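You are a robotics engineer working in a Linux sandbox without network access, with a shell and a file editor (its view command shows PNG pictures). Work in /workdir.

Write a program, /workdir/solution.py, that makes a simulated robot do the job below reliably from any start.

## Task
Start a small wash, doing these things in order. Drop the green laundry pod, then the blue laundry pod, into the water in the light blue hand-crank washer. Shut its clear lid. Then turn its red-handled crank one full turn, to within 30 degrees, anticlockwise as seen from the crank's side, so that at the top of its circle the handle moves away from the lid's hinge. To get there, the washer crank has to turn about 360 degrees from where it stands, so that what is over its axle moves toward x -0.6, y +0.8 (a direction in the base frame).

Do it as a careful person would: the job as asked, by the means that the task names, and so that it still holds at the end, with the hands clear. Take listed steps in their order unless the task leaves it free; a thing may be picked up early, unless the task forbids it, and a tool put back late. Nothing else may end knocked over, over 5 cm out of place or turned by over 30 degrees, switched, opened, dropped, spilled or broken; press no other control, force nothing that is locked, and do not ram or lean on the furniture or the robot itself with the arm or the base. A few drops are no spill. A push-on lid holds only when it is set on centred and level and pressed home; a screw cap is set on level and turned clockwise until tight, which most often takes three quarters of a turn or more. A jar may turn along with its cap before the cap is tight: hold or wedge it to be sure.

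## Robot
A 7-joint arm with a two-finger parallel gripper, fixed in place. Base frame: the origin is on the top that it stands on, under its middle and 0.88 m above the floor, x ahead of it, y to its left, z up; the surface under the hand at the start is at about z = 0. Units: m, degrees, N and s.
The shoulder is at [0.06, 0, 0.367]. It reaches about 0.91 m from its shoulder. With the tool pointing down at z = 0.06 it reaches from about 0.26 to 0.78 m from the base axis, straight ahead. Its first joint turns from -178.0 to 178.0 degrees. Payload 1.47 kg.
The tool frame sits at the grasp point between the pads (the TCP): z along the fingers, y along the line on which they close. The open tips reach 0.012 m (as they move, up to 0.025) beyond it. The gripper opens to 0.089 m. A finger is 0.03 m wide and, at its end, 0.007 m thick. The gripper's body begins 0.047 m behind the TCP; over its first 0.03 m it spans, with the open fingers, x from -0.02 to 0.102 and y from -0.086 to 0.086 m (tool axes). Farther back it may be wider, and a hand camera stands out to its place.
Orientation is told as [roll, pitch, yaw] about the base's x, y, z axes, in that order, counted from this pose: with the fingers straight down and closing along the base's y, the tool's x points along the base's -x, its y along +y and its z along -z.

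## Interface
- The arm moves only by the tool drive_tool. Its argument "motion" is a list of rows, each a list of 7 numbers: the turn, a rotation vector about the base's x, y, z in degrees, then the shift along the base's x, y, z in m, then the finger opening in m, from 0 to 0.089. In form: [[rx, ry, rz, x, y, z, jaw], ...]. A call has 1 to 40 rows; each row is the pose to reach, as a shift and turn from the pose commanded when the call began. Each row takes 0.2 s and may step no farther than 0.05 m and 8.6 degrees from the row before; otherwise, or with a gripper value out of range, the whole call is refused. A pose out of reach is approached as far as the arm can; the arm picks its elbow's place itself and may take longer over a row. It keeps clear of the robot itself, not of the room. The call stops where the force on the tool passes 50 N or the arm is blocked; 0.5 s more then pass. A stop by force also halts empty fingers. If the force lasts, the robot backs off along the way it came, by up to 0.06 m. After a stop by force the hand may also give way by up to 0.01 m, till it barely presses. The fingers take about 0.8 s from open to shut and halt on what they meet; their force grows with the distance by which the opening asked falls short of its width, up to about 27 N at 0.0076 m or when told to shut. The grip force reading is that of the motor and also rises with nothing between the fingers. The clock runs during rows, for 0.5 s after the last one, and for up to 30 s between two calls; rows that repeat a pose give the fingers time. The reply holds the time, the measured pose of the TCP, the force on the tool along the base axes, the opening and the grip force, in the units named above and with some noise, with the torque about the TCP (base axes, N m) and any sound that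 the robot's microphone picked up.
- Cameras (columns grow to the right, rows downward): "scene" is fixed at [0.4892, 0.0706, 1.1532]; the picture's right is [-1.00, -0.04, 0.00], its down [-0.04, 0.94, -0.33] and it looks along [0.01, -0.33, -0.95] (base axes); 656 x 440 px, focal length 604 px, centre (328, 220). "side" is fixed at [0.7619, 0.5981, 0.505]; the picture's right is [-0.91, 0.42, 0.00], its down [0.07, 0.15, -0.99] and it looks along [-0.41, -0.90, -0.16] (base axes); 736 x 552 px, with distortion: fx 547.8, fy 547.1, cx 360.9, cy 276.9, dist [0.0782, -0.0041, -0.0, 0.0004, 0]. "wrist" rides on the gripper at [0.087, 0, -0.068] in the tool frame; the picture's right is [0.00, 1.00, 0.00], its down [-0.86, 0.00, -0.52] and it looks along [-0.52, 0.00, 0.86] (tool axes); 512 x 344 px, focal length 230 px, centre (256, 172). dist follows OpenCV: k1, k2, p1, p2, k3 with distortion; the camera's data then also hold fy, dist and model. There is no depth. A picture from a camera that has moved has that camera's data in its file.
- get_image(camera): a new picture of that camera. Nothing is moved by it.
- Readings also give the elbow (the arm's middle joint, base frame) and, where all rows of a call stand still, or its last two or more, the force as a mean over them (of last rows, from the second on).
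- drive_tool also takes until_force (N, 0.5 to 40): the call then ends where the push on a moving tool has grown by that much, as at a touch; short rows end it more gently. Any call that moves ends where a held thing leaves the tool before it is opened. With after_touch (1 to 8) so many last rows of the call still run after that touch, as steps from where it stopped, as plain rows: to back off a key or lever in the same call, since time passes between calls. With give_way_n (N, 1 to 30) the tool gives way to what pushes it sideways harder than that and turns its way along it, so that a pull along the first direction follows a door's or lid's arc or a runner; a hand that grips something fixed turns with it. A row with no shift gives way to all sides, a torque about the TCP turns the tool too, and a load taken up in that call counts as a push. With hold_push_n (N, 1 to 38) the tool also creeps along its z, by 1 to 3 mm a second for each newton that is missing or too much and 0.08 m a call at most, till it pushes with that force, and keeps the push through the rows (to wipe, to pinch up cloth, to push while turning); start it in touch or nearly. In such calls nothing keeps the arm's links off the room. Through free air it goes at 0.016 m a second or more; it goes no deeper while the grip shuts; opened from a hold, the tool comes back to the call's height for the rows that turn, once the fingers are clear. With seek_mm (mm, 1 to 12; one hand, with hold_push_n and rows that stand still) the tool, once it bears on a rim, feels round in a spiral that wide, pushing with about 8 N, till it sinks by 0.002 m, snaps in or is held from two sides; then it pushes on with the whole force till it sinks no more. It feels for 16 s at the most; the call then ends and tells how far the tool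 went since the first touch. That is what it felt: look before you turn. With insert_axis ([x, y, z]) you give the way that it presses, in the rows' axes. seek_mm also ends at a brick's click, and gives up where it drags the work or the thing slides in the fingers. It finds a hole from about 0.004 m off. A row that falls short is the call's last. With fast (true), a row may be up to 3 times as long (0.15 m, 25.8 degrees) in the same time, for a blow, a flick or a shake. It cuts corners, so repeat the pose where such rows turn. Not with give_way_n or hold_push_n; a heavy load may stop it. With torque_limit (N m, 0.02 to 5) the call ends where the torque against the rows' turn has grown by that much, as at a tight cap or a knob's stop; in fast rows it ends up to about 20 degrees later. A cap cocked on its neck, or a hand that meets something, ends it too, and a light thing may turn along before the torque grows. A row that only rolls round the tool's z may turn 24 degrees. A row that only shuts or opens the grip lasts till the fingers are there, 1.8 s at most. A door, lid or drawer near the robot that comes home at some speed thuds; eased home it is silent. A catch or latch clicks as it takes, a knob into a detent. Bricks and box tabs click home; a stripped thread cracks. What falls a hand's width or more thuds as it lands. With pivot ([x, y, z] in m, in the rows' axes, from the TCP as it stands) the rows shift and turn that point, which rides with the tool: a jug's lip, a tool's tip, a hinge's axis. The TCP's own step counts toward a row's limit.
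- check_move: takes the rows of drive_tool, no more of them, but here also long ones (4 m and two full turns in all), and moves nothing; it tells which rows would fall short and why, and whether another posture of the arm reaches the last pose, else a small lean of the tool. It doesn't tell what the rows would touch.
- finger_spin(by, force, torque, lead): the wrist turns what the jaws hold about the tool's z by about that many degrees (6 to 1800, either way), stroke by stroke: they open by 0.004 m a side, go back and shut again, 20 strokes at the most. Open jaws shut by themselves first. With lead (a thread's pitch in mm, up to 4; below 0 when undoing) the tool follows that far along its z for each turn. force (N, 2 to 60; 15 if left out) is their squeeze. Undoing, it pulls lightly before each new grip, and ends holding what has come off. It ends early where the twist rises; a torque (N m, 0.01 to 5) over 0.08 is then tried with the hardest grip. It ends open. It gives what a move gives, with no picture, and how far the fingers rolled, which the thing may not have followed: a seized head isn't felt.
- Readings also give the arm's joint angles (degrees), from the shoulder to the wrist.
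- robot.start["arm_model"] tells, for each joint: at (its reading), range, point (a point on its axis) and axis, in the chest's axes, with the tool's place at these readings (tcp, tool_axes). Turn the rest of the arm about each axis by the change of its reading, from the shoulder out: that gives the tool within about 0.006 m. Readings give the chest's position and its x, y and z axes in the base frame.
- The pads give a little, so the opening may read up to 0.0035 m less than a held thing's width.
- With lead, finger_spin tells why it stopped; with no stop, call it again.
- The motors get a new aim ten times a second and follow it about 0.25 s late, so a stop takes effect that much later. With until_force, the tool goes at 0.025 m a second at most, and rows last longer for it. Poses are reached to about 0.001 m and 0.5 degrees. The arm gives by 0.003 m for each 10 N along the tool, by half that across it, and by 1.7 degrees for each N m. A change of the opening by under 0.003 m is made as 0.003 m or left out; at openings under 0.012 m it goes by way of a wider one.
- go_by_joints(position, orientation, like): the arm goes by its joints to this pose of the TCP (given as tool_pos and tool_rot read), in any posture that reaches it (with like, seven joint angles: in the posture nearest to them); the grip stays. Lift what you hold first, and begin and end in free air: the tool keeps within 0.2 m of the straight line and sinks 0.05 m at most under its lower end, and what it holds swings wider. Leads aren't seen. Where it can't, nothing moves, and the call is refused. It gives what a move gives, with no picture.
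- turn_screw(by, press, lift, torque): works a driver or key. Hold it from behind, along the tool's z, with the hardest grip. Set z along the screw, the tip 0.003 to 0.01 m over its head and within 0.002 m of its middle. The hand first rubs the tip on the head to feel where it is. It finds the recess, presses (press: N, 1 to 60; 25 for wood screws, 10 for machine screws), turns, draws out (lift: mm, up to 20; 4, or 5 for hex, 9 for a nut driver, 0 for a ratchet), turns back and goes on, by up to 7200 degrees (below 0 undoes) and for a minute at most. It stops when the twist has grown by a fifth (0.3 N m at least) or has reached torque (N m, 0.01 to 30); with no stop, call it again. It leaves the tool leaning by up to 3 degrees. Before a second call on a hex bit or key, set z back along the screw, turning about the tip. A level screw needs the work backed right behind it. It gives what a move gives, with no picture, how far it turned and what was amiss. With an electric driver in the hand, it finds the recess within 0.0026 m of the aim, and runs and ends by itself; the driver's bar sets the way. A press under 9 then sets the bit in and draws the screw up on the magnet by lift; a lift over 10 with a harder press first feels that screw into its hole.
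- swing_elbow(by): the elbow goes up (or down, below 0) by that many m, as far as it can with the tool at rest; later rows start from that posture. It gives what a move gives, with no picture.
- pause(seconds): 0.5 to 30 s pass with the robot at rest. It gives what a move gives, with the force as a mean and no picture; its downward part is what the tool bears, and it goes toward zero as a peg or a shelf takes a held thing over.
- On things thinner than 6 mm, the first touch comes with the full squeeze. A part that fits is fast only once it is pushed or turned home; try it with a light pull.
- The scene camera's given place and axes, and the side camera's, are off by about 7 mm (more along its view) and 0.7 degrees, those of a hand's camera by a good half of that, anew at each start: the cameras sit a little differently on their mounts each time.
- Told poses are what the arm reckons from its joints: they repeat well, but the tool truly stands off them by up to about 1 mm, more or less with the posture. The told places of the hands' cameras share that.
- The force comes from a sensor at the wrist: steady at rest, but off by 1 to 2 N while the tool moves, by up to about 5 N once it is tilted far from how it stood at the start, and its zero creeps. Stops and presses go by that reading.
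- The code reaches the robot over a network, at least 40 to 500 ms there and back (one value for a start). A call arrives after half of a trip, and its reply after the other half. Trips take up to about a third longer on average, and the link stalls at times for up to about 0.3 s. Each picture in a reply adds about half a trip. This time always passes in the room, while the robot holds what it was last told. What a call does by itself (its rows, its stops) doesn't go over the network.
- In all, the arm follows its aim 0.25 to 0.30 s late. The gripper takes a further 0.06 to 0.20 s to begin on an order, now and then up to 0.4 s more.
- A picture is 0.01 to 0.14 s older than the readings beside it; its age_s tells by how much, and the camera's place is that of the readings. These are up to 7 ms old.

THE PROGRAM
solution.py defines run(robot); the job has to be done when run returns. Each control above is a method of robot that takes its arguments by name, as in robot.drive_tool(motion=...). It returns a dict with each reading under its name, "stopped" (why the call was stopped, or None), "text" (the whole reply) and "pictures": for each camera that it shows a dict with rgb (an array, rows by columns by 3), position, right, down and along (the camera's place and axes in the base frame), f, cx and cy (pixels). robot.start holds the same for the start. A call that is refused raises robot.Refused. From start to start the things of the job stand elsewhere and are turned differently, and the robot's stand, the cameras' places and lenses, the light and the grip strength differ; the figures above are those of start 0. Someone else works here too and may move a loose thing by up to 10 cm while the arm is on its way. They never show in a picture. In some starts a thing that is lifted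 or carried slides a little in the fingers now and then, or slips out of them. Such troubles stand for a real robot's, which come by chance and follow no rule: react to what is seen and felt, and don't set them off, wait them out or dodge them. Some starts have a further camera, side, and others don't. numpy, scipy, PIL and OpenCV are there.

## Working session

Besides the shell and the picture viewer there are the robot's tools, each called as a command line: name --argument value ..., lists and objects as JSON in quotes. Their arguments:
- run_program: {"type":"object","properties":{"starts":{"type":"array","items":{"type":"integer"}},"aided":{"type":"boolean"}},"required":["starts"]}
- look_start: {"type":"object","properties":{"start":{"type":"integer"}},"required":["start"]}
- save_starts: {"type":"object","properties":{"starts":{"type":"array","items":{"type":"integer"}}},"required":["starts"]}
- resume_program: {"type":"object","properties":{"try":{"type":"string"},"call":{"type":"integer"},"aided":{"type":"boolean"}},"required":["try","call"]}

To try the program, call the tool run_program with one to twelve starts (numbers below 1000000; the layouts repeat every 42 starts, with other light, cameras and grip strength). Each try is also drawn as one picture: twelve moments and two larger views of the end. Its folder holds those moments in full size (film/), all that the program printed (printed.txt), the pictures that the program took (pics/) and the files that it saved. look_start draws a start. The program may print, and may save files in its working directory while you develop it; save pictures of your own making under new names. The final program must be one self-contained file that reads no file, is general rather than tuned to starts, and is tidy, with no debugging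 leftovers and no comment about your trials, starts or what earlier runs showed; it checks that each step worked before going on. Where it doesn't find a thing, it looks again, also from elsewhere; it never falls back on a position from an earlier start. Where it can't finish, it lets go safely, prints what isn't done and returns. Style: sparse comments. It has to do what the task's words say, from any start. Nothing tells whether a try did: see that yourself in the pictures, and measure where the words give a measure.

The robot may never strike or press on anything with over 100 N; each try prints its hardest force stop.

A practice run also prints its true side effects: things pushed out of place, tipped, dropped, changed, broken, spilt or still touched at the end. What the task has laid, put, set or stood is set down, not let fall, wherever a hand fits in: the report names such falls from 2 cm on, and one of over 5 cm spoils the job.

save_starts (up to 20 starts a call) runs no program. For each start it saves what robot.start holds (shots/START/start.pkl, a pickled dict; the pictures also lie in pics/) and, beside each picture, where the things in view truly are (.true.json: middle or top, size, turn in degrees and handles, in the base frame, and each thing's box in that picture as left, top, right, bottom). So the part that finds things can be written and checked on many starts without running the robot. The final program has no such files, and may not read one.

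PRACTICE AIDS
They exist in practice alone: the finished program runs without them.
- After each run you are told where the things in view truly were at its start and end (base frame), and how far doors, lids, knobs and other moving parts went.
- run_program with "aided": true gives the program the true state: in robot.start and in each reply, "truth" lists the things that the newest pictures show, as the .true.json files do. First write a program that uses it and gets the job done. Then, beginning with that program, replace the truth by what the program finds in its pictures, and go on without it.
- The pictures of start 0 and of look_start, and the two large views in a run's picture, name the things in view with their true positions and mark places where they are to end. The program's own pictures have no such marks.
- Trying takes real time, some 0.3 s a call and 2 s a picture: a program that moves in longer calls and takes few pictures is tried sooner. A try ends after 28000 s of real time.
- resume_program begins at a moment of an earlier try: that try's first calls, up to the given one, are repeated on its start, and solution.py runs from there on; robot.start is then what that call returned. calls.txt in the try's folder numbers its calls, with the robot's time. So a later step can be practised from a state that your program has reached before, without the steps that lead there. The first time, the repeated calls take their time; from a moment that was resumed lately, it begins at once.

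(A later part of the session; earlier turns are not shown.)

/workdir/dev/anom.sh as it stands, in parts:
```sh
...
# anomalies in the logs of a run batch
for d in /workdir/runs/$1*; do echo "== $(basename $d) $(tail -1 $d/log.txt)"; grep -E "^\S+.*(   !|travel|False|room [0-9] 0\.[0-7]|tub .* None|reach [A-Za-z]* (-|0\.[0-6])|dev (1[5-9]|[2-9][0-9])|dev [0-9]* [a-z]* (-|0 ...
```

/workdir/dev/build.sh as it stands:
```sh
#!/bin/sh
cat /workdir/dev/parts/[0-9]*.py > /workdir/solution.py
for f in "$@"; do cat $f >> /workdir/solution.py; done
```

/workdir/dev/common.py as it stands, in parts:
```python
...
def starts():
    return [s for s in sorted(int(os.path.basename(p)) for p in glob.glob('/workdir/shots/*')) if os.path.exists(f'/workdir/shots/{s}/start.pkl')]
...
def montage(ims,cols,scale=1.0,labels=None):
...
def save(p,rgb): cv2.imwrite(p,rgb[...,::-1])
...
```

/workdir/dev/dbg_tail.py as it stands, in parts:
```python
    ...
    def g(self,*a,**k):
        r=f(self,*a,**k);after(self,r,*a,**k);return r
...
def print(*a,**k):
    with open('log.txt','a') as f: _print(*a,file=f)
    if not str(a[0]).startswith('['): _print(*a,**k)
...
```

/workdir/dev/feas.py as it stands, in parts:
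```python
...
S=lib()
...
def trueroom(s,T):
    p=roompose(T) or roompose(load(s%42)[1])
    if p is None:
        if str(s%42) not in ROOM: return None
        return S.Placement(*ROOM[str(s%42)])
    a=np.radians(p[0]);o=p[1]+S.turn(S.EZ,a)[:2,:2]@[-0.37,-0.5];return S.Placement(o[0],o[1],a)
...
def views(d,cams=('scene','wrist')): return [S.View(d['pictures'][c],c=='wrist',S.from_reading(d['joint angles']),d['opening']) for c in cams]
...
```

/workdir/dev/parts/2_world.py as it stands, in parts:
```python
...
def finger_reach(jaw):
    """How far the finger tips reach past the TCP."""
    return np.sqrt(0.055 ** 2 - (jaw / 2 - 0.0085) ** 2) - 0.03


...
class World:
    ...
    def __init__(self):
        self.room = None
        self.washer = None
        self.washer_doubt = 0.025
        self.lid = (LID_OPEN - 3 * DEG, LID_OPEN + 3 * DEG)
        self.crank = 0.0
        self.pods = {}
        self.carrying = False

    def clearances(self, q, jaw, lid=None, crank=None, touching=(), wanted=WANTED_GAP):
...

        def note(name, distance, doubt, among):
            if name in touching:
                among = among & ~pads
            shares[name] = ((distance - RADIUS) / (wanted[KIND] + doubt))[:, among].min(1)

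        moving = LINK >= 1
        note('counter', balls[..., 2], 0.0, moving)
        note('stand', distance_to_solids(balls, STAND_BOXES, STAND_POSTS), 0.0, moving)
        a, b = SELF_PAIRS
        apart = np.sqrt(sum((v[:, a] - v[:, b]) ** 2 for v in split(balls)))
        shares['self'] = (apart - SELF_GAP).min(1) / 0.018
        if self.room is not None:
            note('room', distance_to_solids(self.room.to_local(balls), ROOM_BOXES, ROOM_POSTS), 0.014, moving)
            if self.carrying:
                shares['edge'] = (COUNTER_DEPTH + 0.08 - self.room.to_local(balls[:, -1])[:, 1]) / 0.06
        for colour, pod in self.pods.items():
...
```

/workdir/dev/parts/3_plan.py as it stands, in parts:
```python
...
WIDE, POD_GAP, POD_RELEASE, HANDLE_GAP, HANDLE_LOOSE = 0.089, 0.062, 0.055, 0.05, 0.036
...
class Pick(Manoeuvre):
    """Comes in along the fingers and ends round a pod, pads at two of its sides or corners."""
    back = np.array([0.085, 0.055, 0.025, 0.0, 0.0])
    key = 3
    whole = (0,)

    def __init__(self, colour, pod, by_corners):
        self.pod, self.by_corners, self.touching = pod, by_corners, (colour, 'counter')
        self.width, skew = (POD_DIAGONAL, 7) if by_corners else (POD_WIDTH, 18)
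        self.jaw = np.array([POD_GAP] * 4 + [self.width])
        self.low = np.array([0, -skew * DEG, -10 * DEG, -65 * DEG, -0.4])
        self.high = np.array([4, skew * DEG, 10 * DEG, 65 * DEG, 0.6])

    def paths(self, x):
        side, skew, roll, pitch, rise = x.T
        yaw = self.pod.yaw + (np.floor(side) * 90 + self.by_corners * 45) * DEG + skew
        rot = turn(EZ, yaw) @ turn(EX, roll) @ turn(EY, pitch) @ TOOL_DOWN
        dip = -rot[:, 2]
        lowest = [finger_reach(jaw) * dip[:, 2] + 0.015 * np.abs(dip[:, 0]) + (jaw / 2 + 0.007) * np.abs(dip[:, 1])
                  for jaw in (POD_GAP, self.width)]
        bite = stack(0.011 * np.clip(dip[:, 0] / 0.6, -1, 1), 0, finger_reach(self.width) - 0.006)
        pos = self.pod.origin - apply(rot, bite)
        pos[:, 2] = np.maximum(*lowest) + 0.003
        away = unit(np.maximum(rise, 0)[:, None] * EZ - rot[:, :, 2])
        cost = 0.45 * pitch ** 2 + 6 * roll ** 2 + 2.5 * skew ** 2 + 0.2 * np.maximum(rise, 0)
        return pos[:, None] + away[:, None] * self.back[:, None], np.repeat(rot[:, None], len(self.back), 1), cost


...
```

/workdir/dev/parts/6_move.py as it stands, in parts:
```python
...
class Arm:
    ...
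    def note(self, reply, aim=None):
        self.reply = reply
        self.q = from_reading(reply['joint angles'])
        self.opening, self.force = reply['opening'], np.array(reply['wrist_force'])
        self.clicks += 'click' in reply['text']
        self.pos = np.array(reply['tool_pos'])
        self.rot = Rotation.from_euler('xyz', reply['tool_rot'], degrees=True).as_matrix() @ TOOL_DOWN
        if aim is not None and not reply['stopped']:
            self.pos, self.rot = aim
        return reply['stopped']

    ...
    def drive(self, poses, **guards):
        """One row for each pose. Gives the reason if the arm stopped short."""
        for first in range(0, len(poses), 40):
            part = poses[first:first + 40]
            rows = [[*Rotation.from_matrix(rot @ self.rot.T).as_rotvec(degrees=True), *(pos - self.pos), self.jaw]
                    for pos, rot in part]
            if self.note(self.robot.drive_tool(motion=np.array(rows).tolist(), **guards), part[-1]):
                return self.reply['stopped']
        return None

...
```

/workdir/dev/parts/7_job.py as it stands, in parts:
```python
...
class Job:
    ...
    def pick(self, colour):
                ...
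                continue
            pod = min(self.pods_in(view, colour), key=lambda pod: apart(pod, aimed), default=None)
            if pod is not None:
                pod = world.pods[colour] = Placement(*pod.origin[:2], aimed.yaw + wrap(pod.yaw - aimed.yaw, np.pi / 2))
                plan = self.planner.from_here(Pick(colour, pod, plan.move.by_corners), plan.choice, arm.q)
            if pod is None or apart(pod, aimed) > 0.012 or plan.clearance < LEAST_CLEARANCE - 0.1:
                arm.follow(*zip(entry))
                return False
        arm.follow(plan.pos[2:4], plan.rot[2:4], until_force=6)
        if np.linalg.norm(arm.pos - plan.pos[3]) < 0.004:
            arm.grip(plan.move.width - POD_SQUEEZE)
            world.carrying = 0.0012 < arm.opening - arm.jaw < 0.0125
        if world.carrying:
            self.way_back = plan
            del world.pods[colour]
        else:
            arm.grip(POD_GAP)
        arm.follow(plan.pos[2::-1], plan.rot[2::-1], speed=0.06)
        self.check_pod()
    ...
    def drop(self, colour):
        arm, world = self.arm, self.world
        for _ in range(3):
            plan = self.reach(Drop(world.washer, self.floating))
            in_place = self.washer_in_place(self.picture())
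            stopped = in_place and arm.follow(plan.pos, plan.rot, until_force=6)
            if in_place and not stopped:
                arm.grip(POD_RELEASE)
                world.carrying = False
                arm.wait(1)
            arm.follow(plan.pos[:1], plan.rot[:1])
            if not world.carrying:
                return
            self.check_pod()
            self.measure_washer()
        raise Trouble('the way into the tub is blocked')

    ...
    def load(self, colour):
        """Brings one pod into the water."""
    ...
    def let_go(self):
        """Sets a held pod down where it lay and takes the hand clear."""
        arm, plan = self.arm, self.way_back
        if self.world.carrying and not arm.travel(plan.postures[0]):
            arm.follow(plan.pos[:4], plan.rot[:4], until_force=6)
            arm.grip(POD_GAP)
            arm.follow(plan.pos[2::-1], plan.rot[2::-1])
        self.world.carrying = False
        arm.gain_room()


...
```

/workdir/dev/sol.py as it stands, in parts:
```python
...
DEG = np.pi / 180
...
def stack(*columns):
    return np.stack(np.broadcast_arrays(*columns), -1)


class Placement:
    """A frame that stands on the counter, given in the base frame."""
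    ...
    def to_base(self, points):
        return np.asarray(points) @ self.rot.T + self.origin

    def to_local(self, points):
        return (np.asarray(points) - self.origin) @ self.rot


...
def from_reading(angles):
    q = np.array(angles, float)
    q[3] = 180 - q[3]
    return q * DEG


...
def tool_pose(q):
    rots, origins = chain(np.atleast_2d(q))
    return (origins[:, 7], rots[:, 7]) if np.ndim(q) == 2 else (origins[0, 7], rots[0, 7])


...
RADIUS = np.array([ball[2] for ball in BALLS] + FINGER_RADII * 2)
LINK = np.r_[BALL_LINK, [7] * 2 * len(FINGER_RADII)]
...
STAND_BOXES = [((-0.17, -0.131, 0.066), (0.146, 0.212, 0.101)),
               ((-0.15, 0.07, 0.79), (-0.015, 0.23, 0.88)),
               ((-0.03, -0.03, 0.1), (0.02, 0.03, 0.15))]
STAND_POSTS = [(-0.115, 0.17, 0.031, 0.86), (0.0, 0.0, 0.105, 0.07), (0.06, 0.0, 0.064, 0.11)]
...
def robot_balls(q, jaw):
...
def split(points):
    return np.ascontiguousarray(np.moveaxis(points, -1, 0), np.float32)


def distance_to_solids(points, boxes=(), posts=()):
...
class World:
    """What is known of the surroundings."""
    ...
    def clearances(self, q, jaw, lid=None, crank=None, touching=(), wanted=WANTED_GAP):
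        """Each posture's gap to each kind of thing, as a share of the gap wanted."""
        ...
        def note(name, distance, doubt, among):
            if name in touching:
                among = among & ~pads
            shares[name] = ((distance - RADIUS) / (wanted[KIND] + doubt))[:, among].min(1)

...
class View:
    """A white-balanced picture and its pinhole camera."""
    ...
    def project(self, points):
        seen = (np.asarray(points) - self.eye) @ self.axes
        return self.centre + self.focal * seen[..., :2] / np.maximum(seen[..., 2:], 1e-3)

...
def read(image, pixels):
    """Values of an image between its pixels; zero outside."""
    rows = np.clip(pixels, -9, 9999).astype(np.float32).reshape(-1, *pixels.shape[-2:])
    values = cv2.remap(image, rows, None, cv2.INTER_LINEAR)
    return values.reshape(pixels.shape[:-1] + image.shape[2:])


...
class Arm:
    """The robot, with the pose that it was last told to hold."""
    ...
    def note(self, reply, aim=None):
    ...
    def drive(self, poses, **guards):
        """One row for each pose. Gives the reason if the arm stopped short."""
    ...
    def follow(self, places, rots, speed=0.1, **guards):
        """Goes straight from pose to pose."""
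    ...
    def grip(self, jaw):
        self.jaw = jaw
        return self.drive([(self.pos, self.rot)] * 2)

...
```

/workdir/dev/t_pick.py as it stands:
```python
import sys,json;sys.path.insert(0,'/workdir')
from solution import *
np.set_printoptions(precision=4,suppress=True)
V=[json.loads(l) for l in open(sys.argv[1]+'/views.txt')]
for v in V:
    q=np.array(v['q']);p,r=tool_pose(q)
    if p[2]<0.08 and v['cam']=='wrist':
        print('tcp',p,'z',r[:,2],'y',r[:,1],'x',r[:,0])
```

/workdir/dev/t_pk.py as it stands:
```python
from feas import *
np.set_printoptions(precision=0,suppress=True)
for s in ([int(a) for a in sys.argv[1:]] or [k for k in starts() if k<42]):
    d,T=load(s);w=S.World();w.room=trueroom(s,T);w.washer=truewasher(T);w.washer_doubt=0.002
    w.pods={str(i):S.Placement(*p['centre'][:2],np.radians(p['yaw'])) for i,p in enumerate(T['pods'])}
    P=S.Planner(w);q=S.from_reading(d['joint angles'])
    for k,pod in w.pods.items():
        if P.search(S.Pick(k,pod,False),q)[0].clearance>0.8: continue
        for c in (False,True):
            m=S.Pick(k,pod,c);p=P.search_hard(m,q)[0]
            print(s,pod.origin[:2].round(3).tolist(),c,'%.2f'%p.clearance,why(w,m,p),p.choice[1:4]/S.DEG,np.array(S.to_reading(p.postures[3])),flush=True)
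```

```bash
cd /workdir/dev; awk '$2>58 && $2<70' ../runs/041_start288/calls.txt; ./build.sh; python t_pick.py ../runs/041_start288 | head -3; cat > e13.py <<'E'
def run(robot):
    np.set_printoptions(precision=4,suppress=True)
    s=robot.start;print(s['text'][:700]);p,r=tool_pose(from_reading(s['joint angles']));print(p,r[:,2],r[:,1])
    print([(j['at'],j['range']) for j in s['arm_model']['joints']] if 'arm_model' in s else '')
    print(robot.check_move(motion=[[0,0,0,0,0,-0.01,0.06]])['text'][:600])
    for c in ('scene','wrist'): robot.get_image(camera=c)
E
./build.sh e13.py
```

```text
25 59.5 s go_by_joints
26 60.3 s drive_tool
27 60.4 s get_image
28 63.6 s drive_tool
29 63.7 s get_image
30 65.0 s drive_tool
31 66.7 s drive_tool
32 68.1 s drive_tool
tcp [-0.029  -0.15    0.0569] z [ 0.0909  0.2182 -0.9717] y [0.995  0.0209 0.0977] x [-0.0416  0.9757  0.2152]
tcp [-0.0288 -0.1505  0.056 ] z [ 0.0681  0.2177 -0.9736] y [0.9964 0.0339 0.0773] x [-0.0498  0.9754  0.2147]
tcp [-0.0292 -0.1509  0.0566] z [ 0.0935  0.2159 -0.9719] y [0.995 0.015 0.099] x [-0.036   0.9763  0.2134]
```

resume_program --try "041_start288" --call 30

```text
start 288: the program crashed; ended at 65 s after 0 calls; force stops 0; side effects: none; picture: runs/042_start288/film.png
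truly, at the start (base frame, m): laundry pod middle [-0.025, -0.145, 0.009], turned 20.0 degrees; hand-crank washer middle [0.557, -0.051, 0.109], turned -94.0 degrees; laundry pod middle [0.266, -0.096, 0.009], turned -167.0 degrees; hand-crank washer lid middle [0.638, -0.054, 0.333], turned to 74.7 degrees (shut 0.0, open 100.0); washer crank middle [0.538, -0.211, 0.201], turned to -0.0 degrees (shut 0.0, open 360.0); floor cleaner bottle middle [0.09, -0.309, 0.709], turned 172.0 degrees; drain cleaner bottle middle [-0.004, -0.309, 0.699], turned 179.0 degrees; floor cleaner bottle cap middle [0.09, -0.309, 0.822], turned 172.0 degrees
truly, at the end (base frame, m): hand-crank washer middle [0.557, -0.051, 0.109], turned -94.0 degrees; laundry pod middle [0.266, -0.096, 0.009], turned -167.0 degrees; hand-crank washer lid middle [0.638, -0.054, 0.333], turned to 74.7 degrees (shut 0.0, open 100.0); washer crank middle [0.538, -0.211, 0.201], turned to -0.0 degrees (shut 0.0, open 360.0); laundry jug middle [-0.01, -0.299, 0.073], turned 20.0 degrees; right laundry drawer middle [-0.044, -0.106, -0.15], slid to 0.0 (shut 0.0, open 0.42); detergent dispenser middle [0.21, -0.359, 0.097], turned -180.0 degrees; detergent dispenser pump middle [0.21, -0.342, 0.22], slid to -0.0 (shut 0.0, open 0.014)
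truly, parts that move: hand-crank washer lid turns from 0 (shut) to 100 (open) degrees: 74.7 at the start, 74.7 to 74.7 on the way, 74.7 at the end; washer crank turns from 0 (shut) to 360 (open) degrees: -0 at the start, -0 to -0 on the way, -0 at the end; detergent dispenser pump slides from 0 (shut) to 14 (open) mm: -0 at the start, -0 to -0 on the way, -0 at the end; right laundry drawer slides from 0 (shut) to 420 (open) mm: 0 at the start, 0 to 0 on the way, 0 at the end
t: 65.0
tool_pos: [-0.0283, -0.1482, 0.0475]
tool_rot: [5.7, 12.4, -87.6]
wrist_force: [-0.2, -0.1, -0.2]
ft_torque: [0.03, -0.03, 0.0]
opening: 0.0619
grip_force: 0.0
joint angles: [-107.2, 7.9, -10.8, 174.3, 1.0, 11.5, 149.2]
elbow: [0.0243, -0.0841, 0.65]
out of reach, approached as far as the arm can: row 2 (row 2: the arm would meet the robot's body; short by 0.003 m and 0.0 degrees)
joints allow a turn about the tool's z of: [0.0, 0.0]
chest position: [0.0, 0.0002, 0.3672]
chest axes: [[1.0, 0.0, 0.0], [0.0, 1.0, 0.0], [0.0, 0.0, 1.0]]
[-0.0285 -0.1485  0.0473] [ 0.0907  0.2173 -0.9719] [0.9951 0.0193 0.0971]
Traceback (most recent call last):
  File "solution.py", line 1691, in run
    print([(j['at'],j['range']) for j in s['arm_model']['joints']] if 'arm_model' in s else '')
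                                         ~~~~~~~~~~~~~~^^^^^^^^^^
KeyError: 'joints'
```

```bash
cd /workdir/dev; cat > e13.py <<'E'
import re,pickle
def run(robot):
    np.set_printoptions(precision=4,suppress=True)
    w=World();a=Arm(robot,w);print([k for k in robot.start])
    def gap(q,jaw):
        b=robot_balls(q[None],jaw)[0];g=np.where(LINK>=1,distance_to_solids(b,STAND_BOXES,STAND_POSTS)-RADIUS,9);i=g.argmin()
        return 'stand %.1fmm ball %d at %s self %.2f'%(g[i]*1e3,i,b[i].round(3),w.clearances(q[None],jaw)['self'][0])
    print(gap(a.q,a.jaw))
    a.follow([a.pos+[0,-0.004,0.02]],[a.rot]);p0,r0=a.pos,a.rot
    for jaw,d in ((0.062,(0,0,-.04)),(0.045,(0,0,-.04)),(0.062,(0,.03,0)),(0.045,(0,.03,0)),(0.02,(0,.03,0)),(0.062,(0,-.008,-.034)),(0.062,(0.02,-.002,-.034))):
        a.grip(jaw)
        a.drive([(p0+np.array(d)*s,r0) for s in np.linspace(.1,1,10)])
        short=[l for l in a.reply['text'].split('\n') if 'reach' in l];m=np.array(a.reply['tool_pos'])
        print(jaw,d,m,gap(a.q,a.opening),a.reply['stopped'],short and short[0][-110:])
        a.note(a.reply);a.follow([p0],[r0]);print('  back err',np.array(a.reply['tool_pos'])-p0);a.note(a.reply);a.follow([p0],[r0])
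E
./build.sh e13.py
```

```text
(no output)
```

resume_program --try "041_start288" --call 30

```text
start 288: the program ran to its end; ended at 104 s after 29 calls; force stops 0; side effects: none; picture: runs/043_start288/film.png
truly, at the start (base frame, m): laundry pod middle [-0.025, -0.145, 0.009], turned 20.0 degrees; hand-crank washer middle [0.557, -0.051, 0.109], turned -94.0 degrees; laundry pod middle [0.266, -0.096, 0.009], turned -167.0 degrees; hand-crank washer lid middle [0.638, -0.054, 0.333], turned to 74.7 degrees (shut 0.0, open 100.0); washer crank middle [0.538, -0.211, 0.201], turned to -0.0 degrees (shut 0.0, open 360.0); floor cleaner bottle middle [0.09, -0.309, 0.709], turned 172.0 degrees; drain cleaner bottle middle [-0.004, -0.309, 0.699], turned 179.0 degrees; floor cleaner bottle cap middle [0.09, -0.309, 0.822], turned 172.0 degrees
truly, at the end (base frame, m): hand-crank washer middle [0.557, -0.051, 0.109], turned -94.0 degrees; laundry pod middle [0.266, -0.096, 0.009], turned -167.0 degrees; hand-crank washer lid middle [0.638, -0.054, 0.333], turned to 74.7 degrees (shut 0.0, open 100.0); washer crank middle [0.538, -0.211, 0.201], turned to -0.0 degrees (shut 0.0, open 360.0); laundry jug middle [-0.01, -0.299, 0.073], turned 20.0 degrees; right laundry drawer middle [-0.044, -0.106, -0.15], slid to 0.0 (shut 0.0, open 0.42); detergent dispenser middle [0.21, -0.359, 0.097], turned -180.0 degrees; detergent dispenser pump middle [0.21, -0.342, 0.22], slid to -0.0 (shut 0.0, open 0.014)
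truly, parts that move: hand-crank washer lid turns from 0 (shut) to 100 (open) degrees: 74.7 at the start, 74.7 to 74.7 on the way, 74.7 at the end; washer crank turns from 0 (shut) to 360 (open) degrees: -0 at the start, -0 to -0 on the way, -0 at the end; right laundry drawer slides from 0 (shut) to 420 (open) mm: 0 at the start, 0 to 0 on the way, 0 at the end; detergent dispenser pump slides from 0 (shut) to 14 (open) mm: -0 at the start, -0 to -0 on the way, -0 at the end
['stopped', 'text', 't', 'tool_pos', 'tool_rot', 'wrist_force', 'ft_torque', 'opening', 'grip_force', 'joint angles', 'elbow', 'out of reach, approached as far as the arm can', "joints allow a turn about the tool's z of", 'chest position', 'chest axes', 'pictures', 'arm_model']
stand 2.6mm ball 57 at [ 0.009 -0.144  0.063] self 2.23
0.062 (0, 0, -0.04) [-0.0279 -0.1519  0.0275] stand 0.1mm ball 52 at [-0.039 -0.078  0.123] self 2.22 None []
  back err [-0.0003  0.0004  0.0002]
0.045 (0, 0, -0.04) [-0.0272 -0.1529  0.0324] stand 4.8mm ball 52 at [-0.04  -0.079  0.128] self 2.23 None []
  back err [-0.0006  0.0001 -0.0079]
0.062 (0, 0.03, 0) [-0.0286 -0.1469  0.0675] stand -3.0mm ball 59 at [ 0.008 -0.138  0.069] self 2.09 None ed as far as the arm can: row 3 (row 3: the arm would meet the robot's body; short by 0.004 m and 0.0 degrees)
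  back err [ 0.0003 -0.0003 -0.0003]
0.045 (0, 0.03, 0) [-0.0284 -0.147   0.0674] stand -2.6mm ball 59 at [-0.001 -0.138  0.065] self 2.16 None ed as far as the arm can: row 3 (row 3: the arm would meet the robot's body; short by 0.004 m and 0.0 degrees)
  back err [-0.0002 -0.0004  0.    ]
0.02 (0, 0.03, 0) [-0.028  -0.1469  0.0682] stand -2.8mm ball 59 at [-0.012 -0.138  0.063] self 2.07 None ed as far as the arm can: row 3 (row 3: the arm would meet the robot's body; short by 0.003 m and 0.0 degrees)
  back err [ 0.0006  0.0002 -0.0005]
0.062 (0, -0.008, -0.034) [-0.0287 -0.1598  0.0336] stand 5.8mm ball 52 at [-0.04  -0.086  0.129] self 2.23 None []
  back err [-0.0003  0.0003  0.0005]
0.062 (0.02, -0.002, -0.034) [-0.0079 -0.1549  0.0328] stand 5.5mm ball 52 at [-0.018 -0.081  0.128] self 1.48 None []
  back err [0.0001 0.0006 0.    ]
```

```bash
cd /workdir/dev && python - <<'E'
p='parts/3_plan.py';s=open(p).read()
s=s.replace('''    back = np.array([0.085, 0.055, 0.025, 0.0, 0.0])
    key = 3
''','''    back = np.array([0.085, 0.055, 0.025, 0.012, 0.0, 0.0])
    key = 4
''')
s=s.replace("np.array([POD_GAP] * 4 + [self.width])","np.array([POD_GAP] * 5 + [self.width])")
s=s.replace("-65 * DEG, -0.4])","-65 * DEG, -0.4, -0.008])").replace("65 * DEG, 0.6])","65 * DEG, 0.6, 0.008])")
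s=s.replace("side, skew, roll, pitch, rise = x.T","side, skew, roll, pitch, rise, off_centre = x.T")
s=s.replace("bite = stack(0.011 * np.clip(dip[:, 0] / 0.6, -1, 1), 0, finger_reach(self.width) - 0.006)",
 "bite = stack(0.011 * np.clip(dip[:, 0] / 0.6, -1, 1) + off_centre, 0, finger_reach(self.width) - 0.006)")
s=s.replace("+ 0.2 * np.maximum(rise, 0)\n","+ 0.2 * np.maximum(rise, 0) + 30 * np.abs(off_centre)\n")
s=s.replace('''    key = 4
    whole = (0,)

    def __init__(self, colour''','''    key = 4
    whole = (0,)
    plain = (5,)

    def __init__(self, colour''')
open(p,'w').write(s)
p='parts/2_world.py';s=open(p).read()
s=s.replace("note('stand', distance_to_solids(balls, STAND_BOXES, STAND_POSTS), 0.0, moving)","note('stand', distance_to_solids(balls, STAND_BOXES, STAND_POSTS) - self.stand_margin, 0.0, moving)")
s=s.replace("        self.room = None\n","        self.stand_margin = 0.002\n        self.room = None\n")
open(p,'w').write(s)
p='parts/6_move.py';s=open(p).read()
s=s.replace('''        self.reply = reply
''','''        self.reply = reply
        self.stopped = reply['stopped'] or ('out of reach' if 'out of reach' in reply['text'] else None)
''')
s=s.replace('''        if aim is not None and not reply['stopped']:
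            self.pos, self.rot = aim
        return reply['stopped']''','''        if aim is not None and not self.stopped:
            self.pos, self.rot = aim
        return self.stopped''')
s=s.replace("                return self.reply['stopped']","                return self.stopped")
open(p,'w').write(s)
p='parts/7_job.py';s=open(p).read()
s=s.replace('''        arm.follow(plan.pos[2:4], plan.rot[2:4], until_force=6)
        if np.linalg.norm(arm.pos - plan.pos[3]) < 0.004:
''','''        if arm.follow(plan.pos[2:], plan.rot[2:], until_force=6) == 'out of reach':
            world.stand_margin += 0.0015
        if np.linalg.norm(arm.pos - plan.pos[-1]) < 0.004:
''')
s=s.replace("arm.follow(plan.pos[:4], plan.rot[:4], until_force=6)\n            arm.grip(POD_GAP)","arm.follow(plan.pos, plan.rot, until_force=6)\n            arm.grip(POD_GAP)")
open(p,'w').write(s)
E
grep -n "plan.pos\[" parts/7_job.py | head -12; OMP_NUM_THREADS=1 python t_pk.py 19 36 37 | grep False;  OMP_NUM_THREADS=1 timeout 60 python t_pk2.py 0 | head -2; ./build.sh dbg_tail.py
```

```text
201:        entry = plan.pos[0], plan.rot[0]
203:            arm.follow(plan.pos[stage:stage + 1], plan.rot[stage:stage + 1], until_force=6)
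214:        if arm.follow(plan.pos[2:], plan.rot[2:], until_force=6) == 'out of reach':
216:        if np.linalg.norm(arm.pos - plan.pos[-1]) < 0.004:
224:        arm.follow(plan.pos[2::-1], plan.rot[2::-1], speed=0.06)
238:            arm.follow(plan.pos[:1], plan.rot[:1])
296:            felt = arm.follow([plan.pos[-1] - (0.008 + 0.0003 * force) * EZ], plan.rot[-1:], speed=0.01, until_force=force)
297:            sunk = plan.pos[-1, 2] - arm.pos[2]
300:        arm.follow(plan.pos[::-1], plan.rot[::-1])
327:            arm.follow(plan.pos[first:first + 1], plan.rot[first:first + 1])
330:            stopped = not held or arm.follow(plan.pos[first + 1:first + 3], plan.rot[first + 1:first + 3], until_force=20)
343:        went = not arm.follow(plan.pos[:4], plan.rot[:4], until_force=8)
19 [0.057, -0.149] False 0.48 {'stand': 0.49, 'self': 0.49, 'room': 0.48} [  5. -10.  14.] [ -74.    9.  -13.  174.  -16.   15. -149.]
36 [-0.025, -0.145] False 0.32 {'stand': 0.32, 'room': 0.32} [-18.   6.  13.] [-115.    9.   -5.  173.   -6.   12.  153.]
37 [0.039, -0.154] False 0.75 {'stand': 0.76, 'room': 0.75} [ 17.  -1. -21.] [-119.   12.   19.  169.  -33.   21.    9.]
```

run_program --starts '[372,414,456]'

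```text
start 372: the program ran to its end; ended at 374 s after 180 calls; force stops 0; side effects: none; picture: runs/044_start372/film.png
truly, at the start (base frame, m): laundry pod middle [-0.025, -0.145, 0.009], turned 20.0 degrees; hand-crank washer middle [0.557, -0.051, 0.109], turned -94.0 degrees; laundry pod middle [0.266, -0.096, 0.009], turned -167.0 degrees; hand-crank washer lid middle [0.638, -0.054, 0.333], turned to 74.7 degrees (shut 0.0, open 100.0); washer crank middle [0.538, -0.211, 0.201], turned to -0.0 degrees (shut 0.0, open 360.0)
truly, at the end (base frame, m): laundry pod middle [0.53, -0.033, 0.102], turned 66.0 degrees; hand-crank washer middle [0.557, -0.051, 0.109], turned -94.0 degrees; laundry pod middle [0.593, -0.104, 0.103], turned 73.0 degrees; hand-crank washer lid middle [0.547, -0.048, 0.218], turned to -0.0 degrees (shut 0.0, open 100.0); washer crank middle [0.537, -0.211, 0.201], turned to 359.4 degrees (shut 0.0, open 360.0); dryer sheet box middle [0.722, -0.305, 0.635], turned -179.0 degrees; colour sheet box middle [0.722, -0.37, 0.635], turned -178.0 degrees
truly, parts that move: hand-crank washer lid turns from 0 (shut) to 100 (open) degrees: 74.7 at the start, -0 to 74.7 on the way, -0 at the end; washer crank turns from 0 (shut) to 360 (open) degrees: -0 at the start, -0.1 to 359.4 on the way, 359.4 at the end; detergent dispenser pump slides from 0 (shut) to 14 (open) mm: -0 at the start, -0 to -0 on the way, -0 at the end; top centre laundry drawer slides from 0 (shut) to 420 (open) mm: 0 at the start, 0 to 0 on the way, 0 at the end
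Done: drop in the green pod
Done: drop in the blue pod
Done: shut the lid
Done: turn the crank

start 414: the program ran to its end; ended at 162 s after 82 calls; force stops 0; side effects: none; picture: runs/044_start414/film.png
truly, at the start (base frame, m): laundry pod middle [-0.025, -0.145, 0.009], turned 20.0 degrees; hand-crank washer middle [0.557, -0.051, 0.109], turned -94.0 degrees; laundry pod middle [0.266, -0.096, 0.009], turned -167.0 degrees; hand-crank washer lid middle [0.638, -0.054, 0.333], turned to 74.7 degrees (shut 0.0, open 100.0); washer crank middle [0.538, -0.211, 0.201], turned to -0.0 degrees (shut 0.0, open 360.0); floor cleaner bottle middle [0.09, -0.309, 0.709], turned 172.0 degrees
truly, at the end (base frame, m): laundry pod middle [0.473, -0.03, 0.103], turned 84.0 degrees; hand-crank washer middle [0.557, -0.051, 0.109], turned -94.0 degrees; laundry pod middle [0.484, -0.086, 0.103], turned 26.0 degrees; hand-crank washer lid middle [0.547, -0.048, 0.218], turned to -0.0 degrees (shut 0.0, open 100.0); washer crank middle [0.538, -0.211, 0.201], turned to 0.1 degrees (shut 0.0, open 360.0)
truly, parts that move: hand-crank washer lid turns from 0 (shut) to 100 (open) degrees: 74.7 at the start, -0 to 74.7 on the way, -0 at the end; washer crank turns from 0 (shut) to 360 (open) degrees: -0 at the start, -0 to 0.1 on the way, 0.1 at the end; detergent dispenser pump slides from 0 (shut) to 14 (open) mm: -0 at the start, -0 to -0 on the way, -0 at the end
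Done: drop in the green pod
Done: drop in the blue pod
Stopped: the lid did not come down. Not done: shut the lid, turn the crank

start 456: the program ran to its end; ended at 320 s after 114 calls; force stops 0; side effects: none; picture: runs/044_start456/film.png
truly, at the start (base frame, m): laundry pod middle [-0.025, -0.145, 0.009], turned 20.0 degrees; hand-crank washer middle [0.557, -0.051, 0.109], turned -94.0 degrees; laundry pod middle [0.266, -0.096, 0.009], turned -167.0 degrees; hand-crank washer lid middle [0.638, -0.054, 0.333], turned to 74.7 degrees (shut 0.0, open 100.0); washer crank middle [0.538, -0.211, 0.201], turned to -0.0 degrees (shut 0.0, open 360.0)
truly, at the end (base frame, m): laundry pod middle [-0.025, -0.145, 0.009], turned 20.0 degrees; hand-crank washer middle [0.557, -0.051, 0.109], turned -94.0 degrees; laundry pod middle [0.266, -0.096, 0.009], turned -167.0 degrees; hand-crank washer lid middle [0.638, -0.054, 0.333], turned to 74.7 degrees (shut 0.0, open 100.0); washer crank middle [0.538, -0.211, 0.201], turned to -0.0 degrees (shut 0.0, open 360.0); laundry jug middle [-0.01, -0.299, 0.073], turned 20.0 degrees; detergent dispenser middle [0.21, -0.359, 0.097], turned -180.0 degrees; scouring sponge middle [-0.2, 0.0, 0.014]
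truly, parts that move: hand-crank washer lid turns from 0 (shut) to 100 (open) degrees: 74.7 at the start, 74.7 to 74.7 on the way, 74.7 at the end; washer crank turns from 0 (shut) to 360 (open) degrees: -0 at the start, -0 to -0 on the way, -0 at the end; top centre laundry drawer slides from 0 (shut) to 420 (open) mm: 0 at the start, 0 to 0 on the way, 0 at the end
Stopped: no safe way was found for the arm. Not done: drop in the green pod, drop in the blue pod, shut the lid, turn the crank
```

```bash
cd /workdir; for d in runs/044*; do echo == $d; grep -vE "pods .*\[\]$| fit |go None|Look|pods blue|crank [0-9][0-9]" $d/log.txt | sed 's/the force on the tool changed.*as far along as the tool got/touch/' | cut -c1-130 | sed -n '2,16p'; done
```

```text
== runs/044_start372
[  23   8] room 4 0.69 (-0.3716 -0.5073 0.5)
[  23   8]   pods green [('(-0.0074 -0.1546 20.0)', 0.66, True)]
[  37   9]   pods green [('(-0.0249 -0.1454 17.0)', 1.0, True)]
[  62  19] reach Pick 0.51 [-157,46,76,156,114,-60,65] 
[  69  19]    ! out of reach [] F [0.2, -0.1, 0.2] pos [-0.0214, -0.1508, 0.0367]
[  71  19]   grip 0.0319 13.8 F [0.3, 0.0, 0.7] crank 1
[  80  25]    ! the arm was blocked; the commanded pose is now the measured one [] F [-0.1, 0.2, 0.3] pos [0.0049, -0.1823, 0.1419
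[  80  25]    go the arm was blocked; the commanded pose is now the measured one [-163,51,72,134,138,-66,94] dev 8 room 0.50
[  80  25]   travel the arm was blocked; the commanded pose is now the measured one
[  89  30]    ! the arm was blocked (forearm on something outside); the commanded pose is now the measured one [] F [0.1, 0.5, -0.
[  89  30]    go the arm was blocked (forearm on something outside); the commanded pose is now the measured one [-158,37,44,132,15
[  89  30]   travel the arm was blocked (forearm on something outside); the commanded pose is now the measured one
[ 106  33]    go refused [-57,-16,33,147,50,8,-99] dev 52 room 1.82
[ 117  33] reach Drop 1.59 [-35,-9,26,132,12,42,-150] 
[ 128  33]   tub green [-0.012 -0.026  0.105]
== runs/044_start414
[  14   7] room 4 0.71 (-0.3698 -0.5096 0.2)
[  14   7]   pods green [('(-0.0297 -0.1606 19.0)', 0.84, True)]
[  34   9]   pods green [('(-0.0249 -0.1470 17.0)', 1.0, True)]
[  52  19] reach Pick 0.50 [-113,-12,-6,171,-6,37,156] 
[  61  19]   grip 0.0315 11.6 F [0.6, 0.9, 6.7] crank 1
[  72  20] reach Drop 1.34 [-49,-4,39,129,9,47,123] 
[  83  20]   tub green [-0.008 -0.07   0.105]
Done: drop in the green pod
[  91  22] reach Pick 1.65 [-15,-4,-7,163,-7,34,152] 
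[ 100  22]   grip 0.0313 11.9 F [-0.2, -0.2, 2.7] crank 1
[ 113  23] reach Drop 1.32 [19,-6,-32,129,13,49,-72] 
[ 123  23]   tub blue [ 0.032 -0.058  0.105]
Done: drop in the blue pod
[ 141  26] reach TipLid 1.44 [6,-10,-13,112,3,42,5] 
[ 148  26]    ! None ['heard: click'] F [0.0, -0.1, 0.5] pos [0.544, -0.0674, 0.429]
== runs/044_start456
[  16   7] room 4 0.69 (-0.3803 -0.4887 -0.5)
[  44  10]   pods green [('(-0.0209 -0.1443 14.0)', 0.42, True)]
[  58  11]   pods green [('(-0.0262 -0.1462 22.0)', 0.97, True)]
[  89  29]    ! the arm was blocked (forearm on something outside); the commanded pose is now the measured one [] F [0.4, 0.1, 0.4
[  89  29]    go the arm was blocked (forearm on something outside); the commanded pose is now the measured one [-152,45,73,155,11
[  89  29]   travel the arm was blocked (forearm on something outside); the commanded pose is now the measured one
[ 114  42]    ! the arm was blocked; the commanded pose is now the measured one [] F [0.1, -0.1, 0.3] pos [-0.0081, -0.1733, 0.111
[ 114  42]    go the arm was blocked; the commanded pose is now the measured one [-158,40,76,158,116,-54,66] dev 7 room 0.76
[ 114  42]   travel the arm was blocked; the commanded pose is now the measured one
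[ 129  51] reach Pick 0.27 [-162,35,77,158,120,-48,58] 
[ 137  51]    ! out of reach [] F [0.5, 0.0, 0.4] pos [-0.0213, -0.1529, 0.0551]
[ 158  54]   pods green [('(-0.0258 -0.1456 21.0)', 1.0, True)]
[ 195  77]    ! the arm was blocked (forearm on something outside); the commanded pose is now the measured one [] F [0.6, -0.3, 0.
[ 195  77]    go the arm was blocked (forearm on something outside); the commanded pose is now the measured one [-154,40,74,156,11
[ 195  77]   travel the arm was blocked (forearm on something outside); the commanded pose is now the measured one
```

```bash
cd /workdir; tail -5 runs/044_start414/log.txt | cut -c1-220; grep -h "blocked" runs/044_start{372,456}/log.txt | grep " go " | sed 's/the commanded pose is now the measured one//' | cut -c1-170; grep -h "room [0-9] " runs/044_start{372,456}/log.txt; cat > dev/t_blk.py <<'E'
from feas import *
np.set_printoptions(precision=3,suppress=True)
room=S.Placement(-.37,-.5,0)
for Q in eval(sys.argv[1]):
    b=S.robot_balls(S.from_reading(Q)[None],.062)[0];L=room.to_local(b);out=[]
    for n,d in [(f'box{i}',S.distance_to_solids(L,[x])) for i,x in enumerate(S.ROOM_BOXES)]+[(f'post{i}',S.distance_to_solids(L,posts=[x])) for i,x in enumerate(S.ROOM_POSTS)]+[('stand',S.distance_to_solids(b,S.STAND_BOXES,S.STAND_POSTS))]:
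        g=np.where(S.LINK>=1,d-S.RADIUS,9);i=g.argmin()
        if g.min()<0.04: out.append(f'{n}:{g.min()*1000:.0f}mm L{S.LINK[i]}#{i} {b[i]}')
    print(Q,out)
E
cd dev; python t_blk.py "[[-157,46,76,156,114,-60,65],[-163,51,72,134,138,-66,94],[-152,45,73,155,115,-58,65],[-158,40,76,158,116,-54,66]]"; awk '$2>78 && $2<92' ../runs/044_start372/calls.txt | tr '\n' ';';  awk '$2>84 && $2<116' ../runs/044_start456/calls.txt | tr '\n' ';'
```

```text
[ 141  26] reach TipLid 1.44 [6,-10,-13,112,3,42,5] 
[ 148  26]    ! None ['heard: click'] F [0.0, -0.1, 0.5] pos [0.544, -0.0674, 0.429]
[ 155  27] reach PushLid 1.45 [-14,-5,16,123,-2,64,5] 
[ 160  27]    ! stopped in row 2: the force on the tool changed by as much as was asked; the commanded pose now lies on the row's line, as far along as the tool got [] F [-0.6, -0.3, 0.9] pos [0.4828, 0.0064, 0.2493]
Stopped: the lid did not come down. Not done: shut the lid, turn the crank
[  80  25]    go the arm was blocked;  [-163,51,72,134,138,-66,94] dev 8 room 0.50
[  89  30]    go the arm was blocked (forearm on something outside);  [-158,37,44,132,152,-77,68] dev 11 room 0.57
[  89  29]    go the arm was blocked (forearm on something outside);  [-152,45,73,155,115,-59,62] dev 3 room 0.46
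[ 114  42]    go the arm was blocked;  [-158,40,76,158,116,-54,66] dev 7 room 0.76
[ 195  77]    go the arm was blocked (forearm on something outside);  [-154,40,74,156,117,-54,63] dev 9 room 0.43
[ 207  85]    go the arm was blocked (forearm on something outside);  [-154,41,74,156,116,-55,62] dev 8 room 0.74
[ 300 132]    go the arm was blocked (forearm on something outside);  [-156,43,77,156,117,-53,61] dev 4 room 0.44
[ 318 143]    go the arm was blocked (forearm on something outside);  [-158,43,76,154,117,-56,62] dev 10 room 0.44
[   0   2] room 2 0.93 (-0.3658 -0.5046 0.2)
[  23   8] room 4 0.69 (-0.3716 -0.5073 0.5)
[   0   2] room 2 0.85 (-0.3843 -0.4907 -0.5)
[  16   7] room 4 0.69 (-0.3803 -0.4887 -0.5)
[-157, 46, 76, 156, 114, -60, 65] ['box2:27mm L3#21 [-0.058 -0.223  0.5  ]', 'post2:30mm L7#46 [ 0.005 -0.236  0.19 ]', 'stand:16mm L7#62 [ 0.024 -0.153  0.098]']
[-163, 51, 72, 134, 138, -66, 94] ['box2:23mm L3#21 [-0.131 -0.236  0.5  ]', 'post2:8mm L7#55 [ 0.022 -0.248  0.162]', 'post3:16mm L7#55 [ 0.022 -0.248  0.162]', 'post4:24mm L7#55 [ 0.022 -0.248  0.162]']
[-152, 45, 73, 155, 115, -58, 65] ['box2:24mm L3#21 [-0.043 -0.233  0.499]', 'post2:26mm L7#46 [ 0.016 -0.238  0.183]', 'post3:34mm L7#47 [ 0.033 -0.236  0.18 ]', 'post4:35mm L7#47 [ 0.033 -0.236  0.18 ]', 'stand:17mm L7#62 [ 0.033 -0.154  0.093]']
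[-158, 40, 76, 158, 116, -54, 66] ['box2:19mm L3#21 [-0.046 -0.212  0.518]', 'post2:34mm L7#46 [-0.    -0.227  0.191]', 'stand:11mm L7#62 [ 0.023 -0.148  0.097]']
37 80.2 s go_by_joints;38 82.6 s drive_tool;39 88.7 s go_by_joints;40 91.4 s drive_tool;37 84.2 s go_by_joints;38 86.4 s go_by_joints;39 87.8 s go_by_joints;40 89.0 s go_by_joints;41 91.4 s drive_tool;42 93.8 s drive_tool;43 96.3 s drive_tool;44 98.7 s drive_tool;45 111.7 s go_by_joints;46 113.7 s go_by_joints;
```

```bash
cd /workdir/dev; cat > e13.py <<'E'
def run(robot):
    s=robot.start;print(s['joint angles'],s['elbow'],s['stopped'])
    for c in ('scene','side'):
        try: robot.get_image(camera=c)
        except robot.Refused: pass
E
./build.sh e13.py
```

```text
(no output)
```

resume_program --try "044_start456" --call 40

```text
start 456: the program ran to its end; ended at 90 s after 2 calls; force stops 0; side effects: none; picture: runs/045_start456/film.png
truly, at the start (base frame, m): laundry pod middle [-0.025, -0.145, 0.009], turned 20.0 degrees; hand-crank washer middle [0.557, -0.051, 0.109], turned -94.0 degrees; laundry pod middle [0.266, -0.096, 0.009], turned -167.0 degrees; hand-crank washer lid middle [0.638, -0.054, 0.333], turned to 74.7 degrees (shut 0.0, open 100.0); washer crank middle [0.538, -0.211, 0.201], turned to -0.0 degrees (shut 0.0, open 360.0)
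truly, at the end (base frame, m): laundry pod middle [-0.025, -0.145, 0.009], turned 20.0 degrees; hand-crank washer middle [0.557, -0.051, 0.109], turned -94.0 degrees; laundry pod middle [0.266, -0.096, 0.009], turned -167.0 degrees; hand-crank washer lid middle [0.638, -0.054, 0.333], turned to 74.7 degrees (shut 0.0, open 100.0); washer crank middle [0.538, -0.211, 0.201], turned to -0.0 degrees (shut 0.0, open 360.0); laundry jug middle [-0.01, -0.299, 0.073], turned 20.0 degrees; scouring sponge middle [-0.2, 0.0, 0.014]; delicates wash bottle middle [-0.21, -0.399, 0.109], turned 180.0 degrees
truly, parts that move: hand-crank washer lid turns from 0 (shut) to 100 (open) degrees: 74.7 at the start, 74.7 to 74.7 on the way, 74.7 at the end; washer crank turns from 0 (shut) to 360 (open) degrees: -0 at the start, -0 to -0 on the way, -0 at the end; top centre laundry drawer slides from 0 (shut) to 420 (open) mm: 0 at the start, 0 to 0 on the way, 0 at the end
[-150.8, 42.1, 70.3, 154.5, 117.5, -56.6, 60.3] [-0.0988, -0.1451, 0.573] the arm was blocked (forearm on something outside); the commanded pose is now the measured one
```

```bash
cd /workdir/dev; python t_blk.py "[[-150.8, 42.1, 70.3, 154.5, 117.5, -56.6, 60.3]]"; ls ../runs/045_start456/pics ../runs/045_start456/film | tr '\n' ' '; python - <<'E'
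from feas import *
import glob
Q=[-150.8, 42.1, 70.3, 154.5, 117.5, -56.6, 60.3]
b=S.robot_balls(S.from_reading(Q)[None],.062)[0]
for i in range(16,30): print(i,S.LINK[i],b[i].round(3),S.RADIUS[i])
ims=[]
for f in sorted(glob.glob('/workdir/runs/045_start456/pics/*.png')):
    if 'wrist' in f: continue
    j=json.load(open(f[:-4]+'.json'));j['rgb']=cv2.imread(f)[...,::-1];v=S.View(j,False,S.from_reading(Q),.062)
    im=np.clip(v.rgb*255,0,255).astype(np.uint8).copy()
    for p,c,r in zip(v.project(b),b,S.RADIUS):
        if r>.03: cv2.circle(im,tuple(int(x) for x in p),int(v.focal[0]*r/((c-v.eye)@v.axes[:,2])),(255,0,0),1)
    ims.append(cv2.resize(im,(700,500)))
save('/tmp/m.png',np.hstack(ims))
E
```

```text
[-150.8, 42.1, 70.3, 154.5, 117.5, -56.6, 60.3] ['box2:19mm L3#21 [-0.038 -0.233  0.505]', 'post2:25mm L7#46 [ 0.009 -0.234  0.182]', 'post3:37mm L7#47 [ 0.027 -0.231  0.179]', 'stand:9mm L7#62 [ 0.024 -0.146  0.095]']
../runs/045_start456/film: 00_0s.png 01_6s.png 02_12s.png 03_27s.png 04_33s.png 05_38s.png 06_44s.png 07_51s.png 08_56s.png 09_84s.png 10_89s.png 11_90s.png  ../runs/045_start456/pics: 053_scene.json 053_scene.png 054_side.json 054_side.png 16 3 [-0.159 -0.149  0.523] 0.053
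17 3 [-0.141 -0.178  0.506] 0.053
18 3 [-0.122 -0.206  0.488] 0.053
19 3 [-0.104 -0.235  0.471] 0.053
20 3 [-0.068 -0.234  0.494] 0.047
21 3 [-0.038 -0.233  0.505] 0.047
22 3 [-0.016 -0.237  0.478] 0.044
23 3 [ 0.006 -0.241  0.451] 0.044
24 4 [ 0.03  -0.236  0.428] 0.044
25 4 [ 0.065 -0.218  0.402] 0.044
26 4 [ 0.095 -0.204  0.379] 0.043
27 4 [ 0.117 -0.205  0.355] 0.043
28 4 [ 0.138 -0.206  0.33 ] 0.043
29 5 [ 0.125 -0.238  0.324] 0.045
```

View /tmp/m.png

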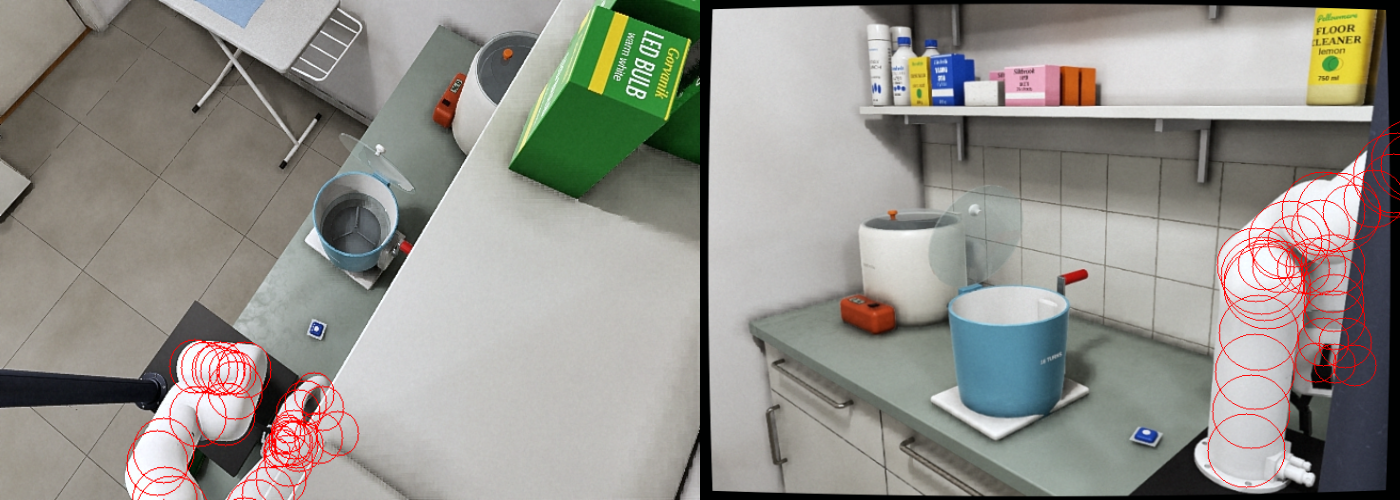

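```bash
cd /workdir/dev; python t_blk.py "[[44.5,-32.8,-51.7,139.8,-34.3,41.5,-149.2]]"; python - <<'E'
from feas import *
ims=[];lab=[]
for s in starts():
    d,T=load(s)
    if 'side' not in d['pictures']: continue
    room=trueroom(s,T)
    if room is None: continue
    v=views(d,('side',))[0];c=room.to_base([0.32,0.2,0.54]);p=v.project(c)
    if not (90<p[0]<640 and 50<p[1]<480) or v.open[int(p[1]),int(p[0])]<.5 or v.eye[2]>.6: continue
    im=np.clip(v.rgb*255,0,255).astype(np.uint8).copy()
    im=cv2.resize(im,None,fx=2,fy=2,interpolation=cv2.INTER_CUBIC)
    for x in (0.1,0.2,0.3,0.4,0.5):
        for z in (.567,.59): cv2.circle(im,tuple(int(2*t+1) for t in v.project(room.to_base([x,.245,z]))),2,(255,0,0),-1)
    ims.append(cv2.getRectSubPix(im,(460,300),(float(2*p[0]),float(2*p[1]))));lab.append(str(s))
    if len(ims)==6: break
save('/tmp/m.png',montage(ims,3,1,lab))
E
```

```text
[44.5, -32.8, -51.7, 139.8, -34.3, 41.5, -149.2] ['box2:9mm L3#18 [ 0.066 -0.199  0.617]', 'box4:19mm L3#19 [ 0.103 -0.203  0.626]']
```

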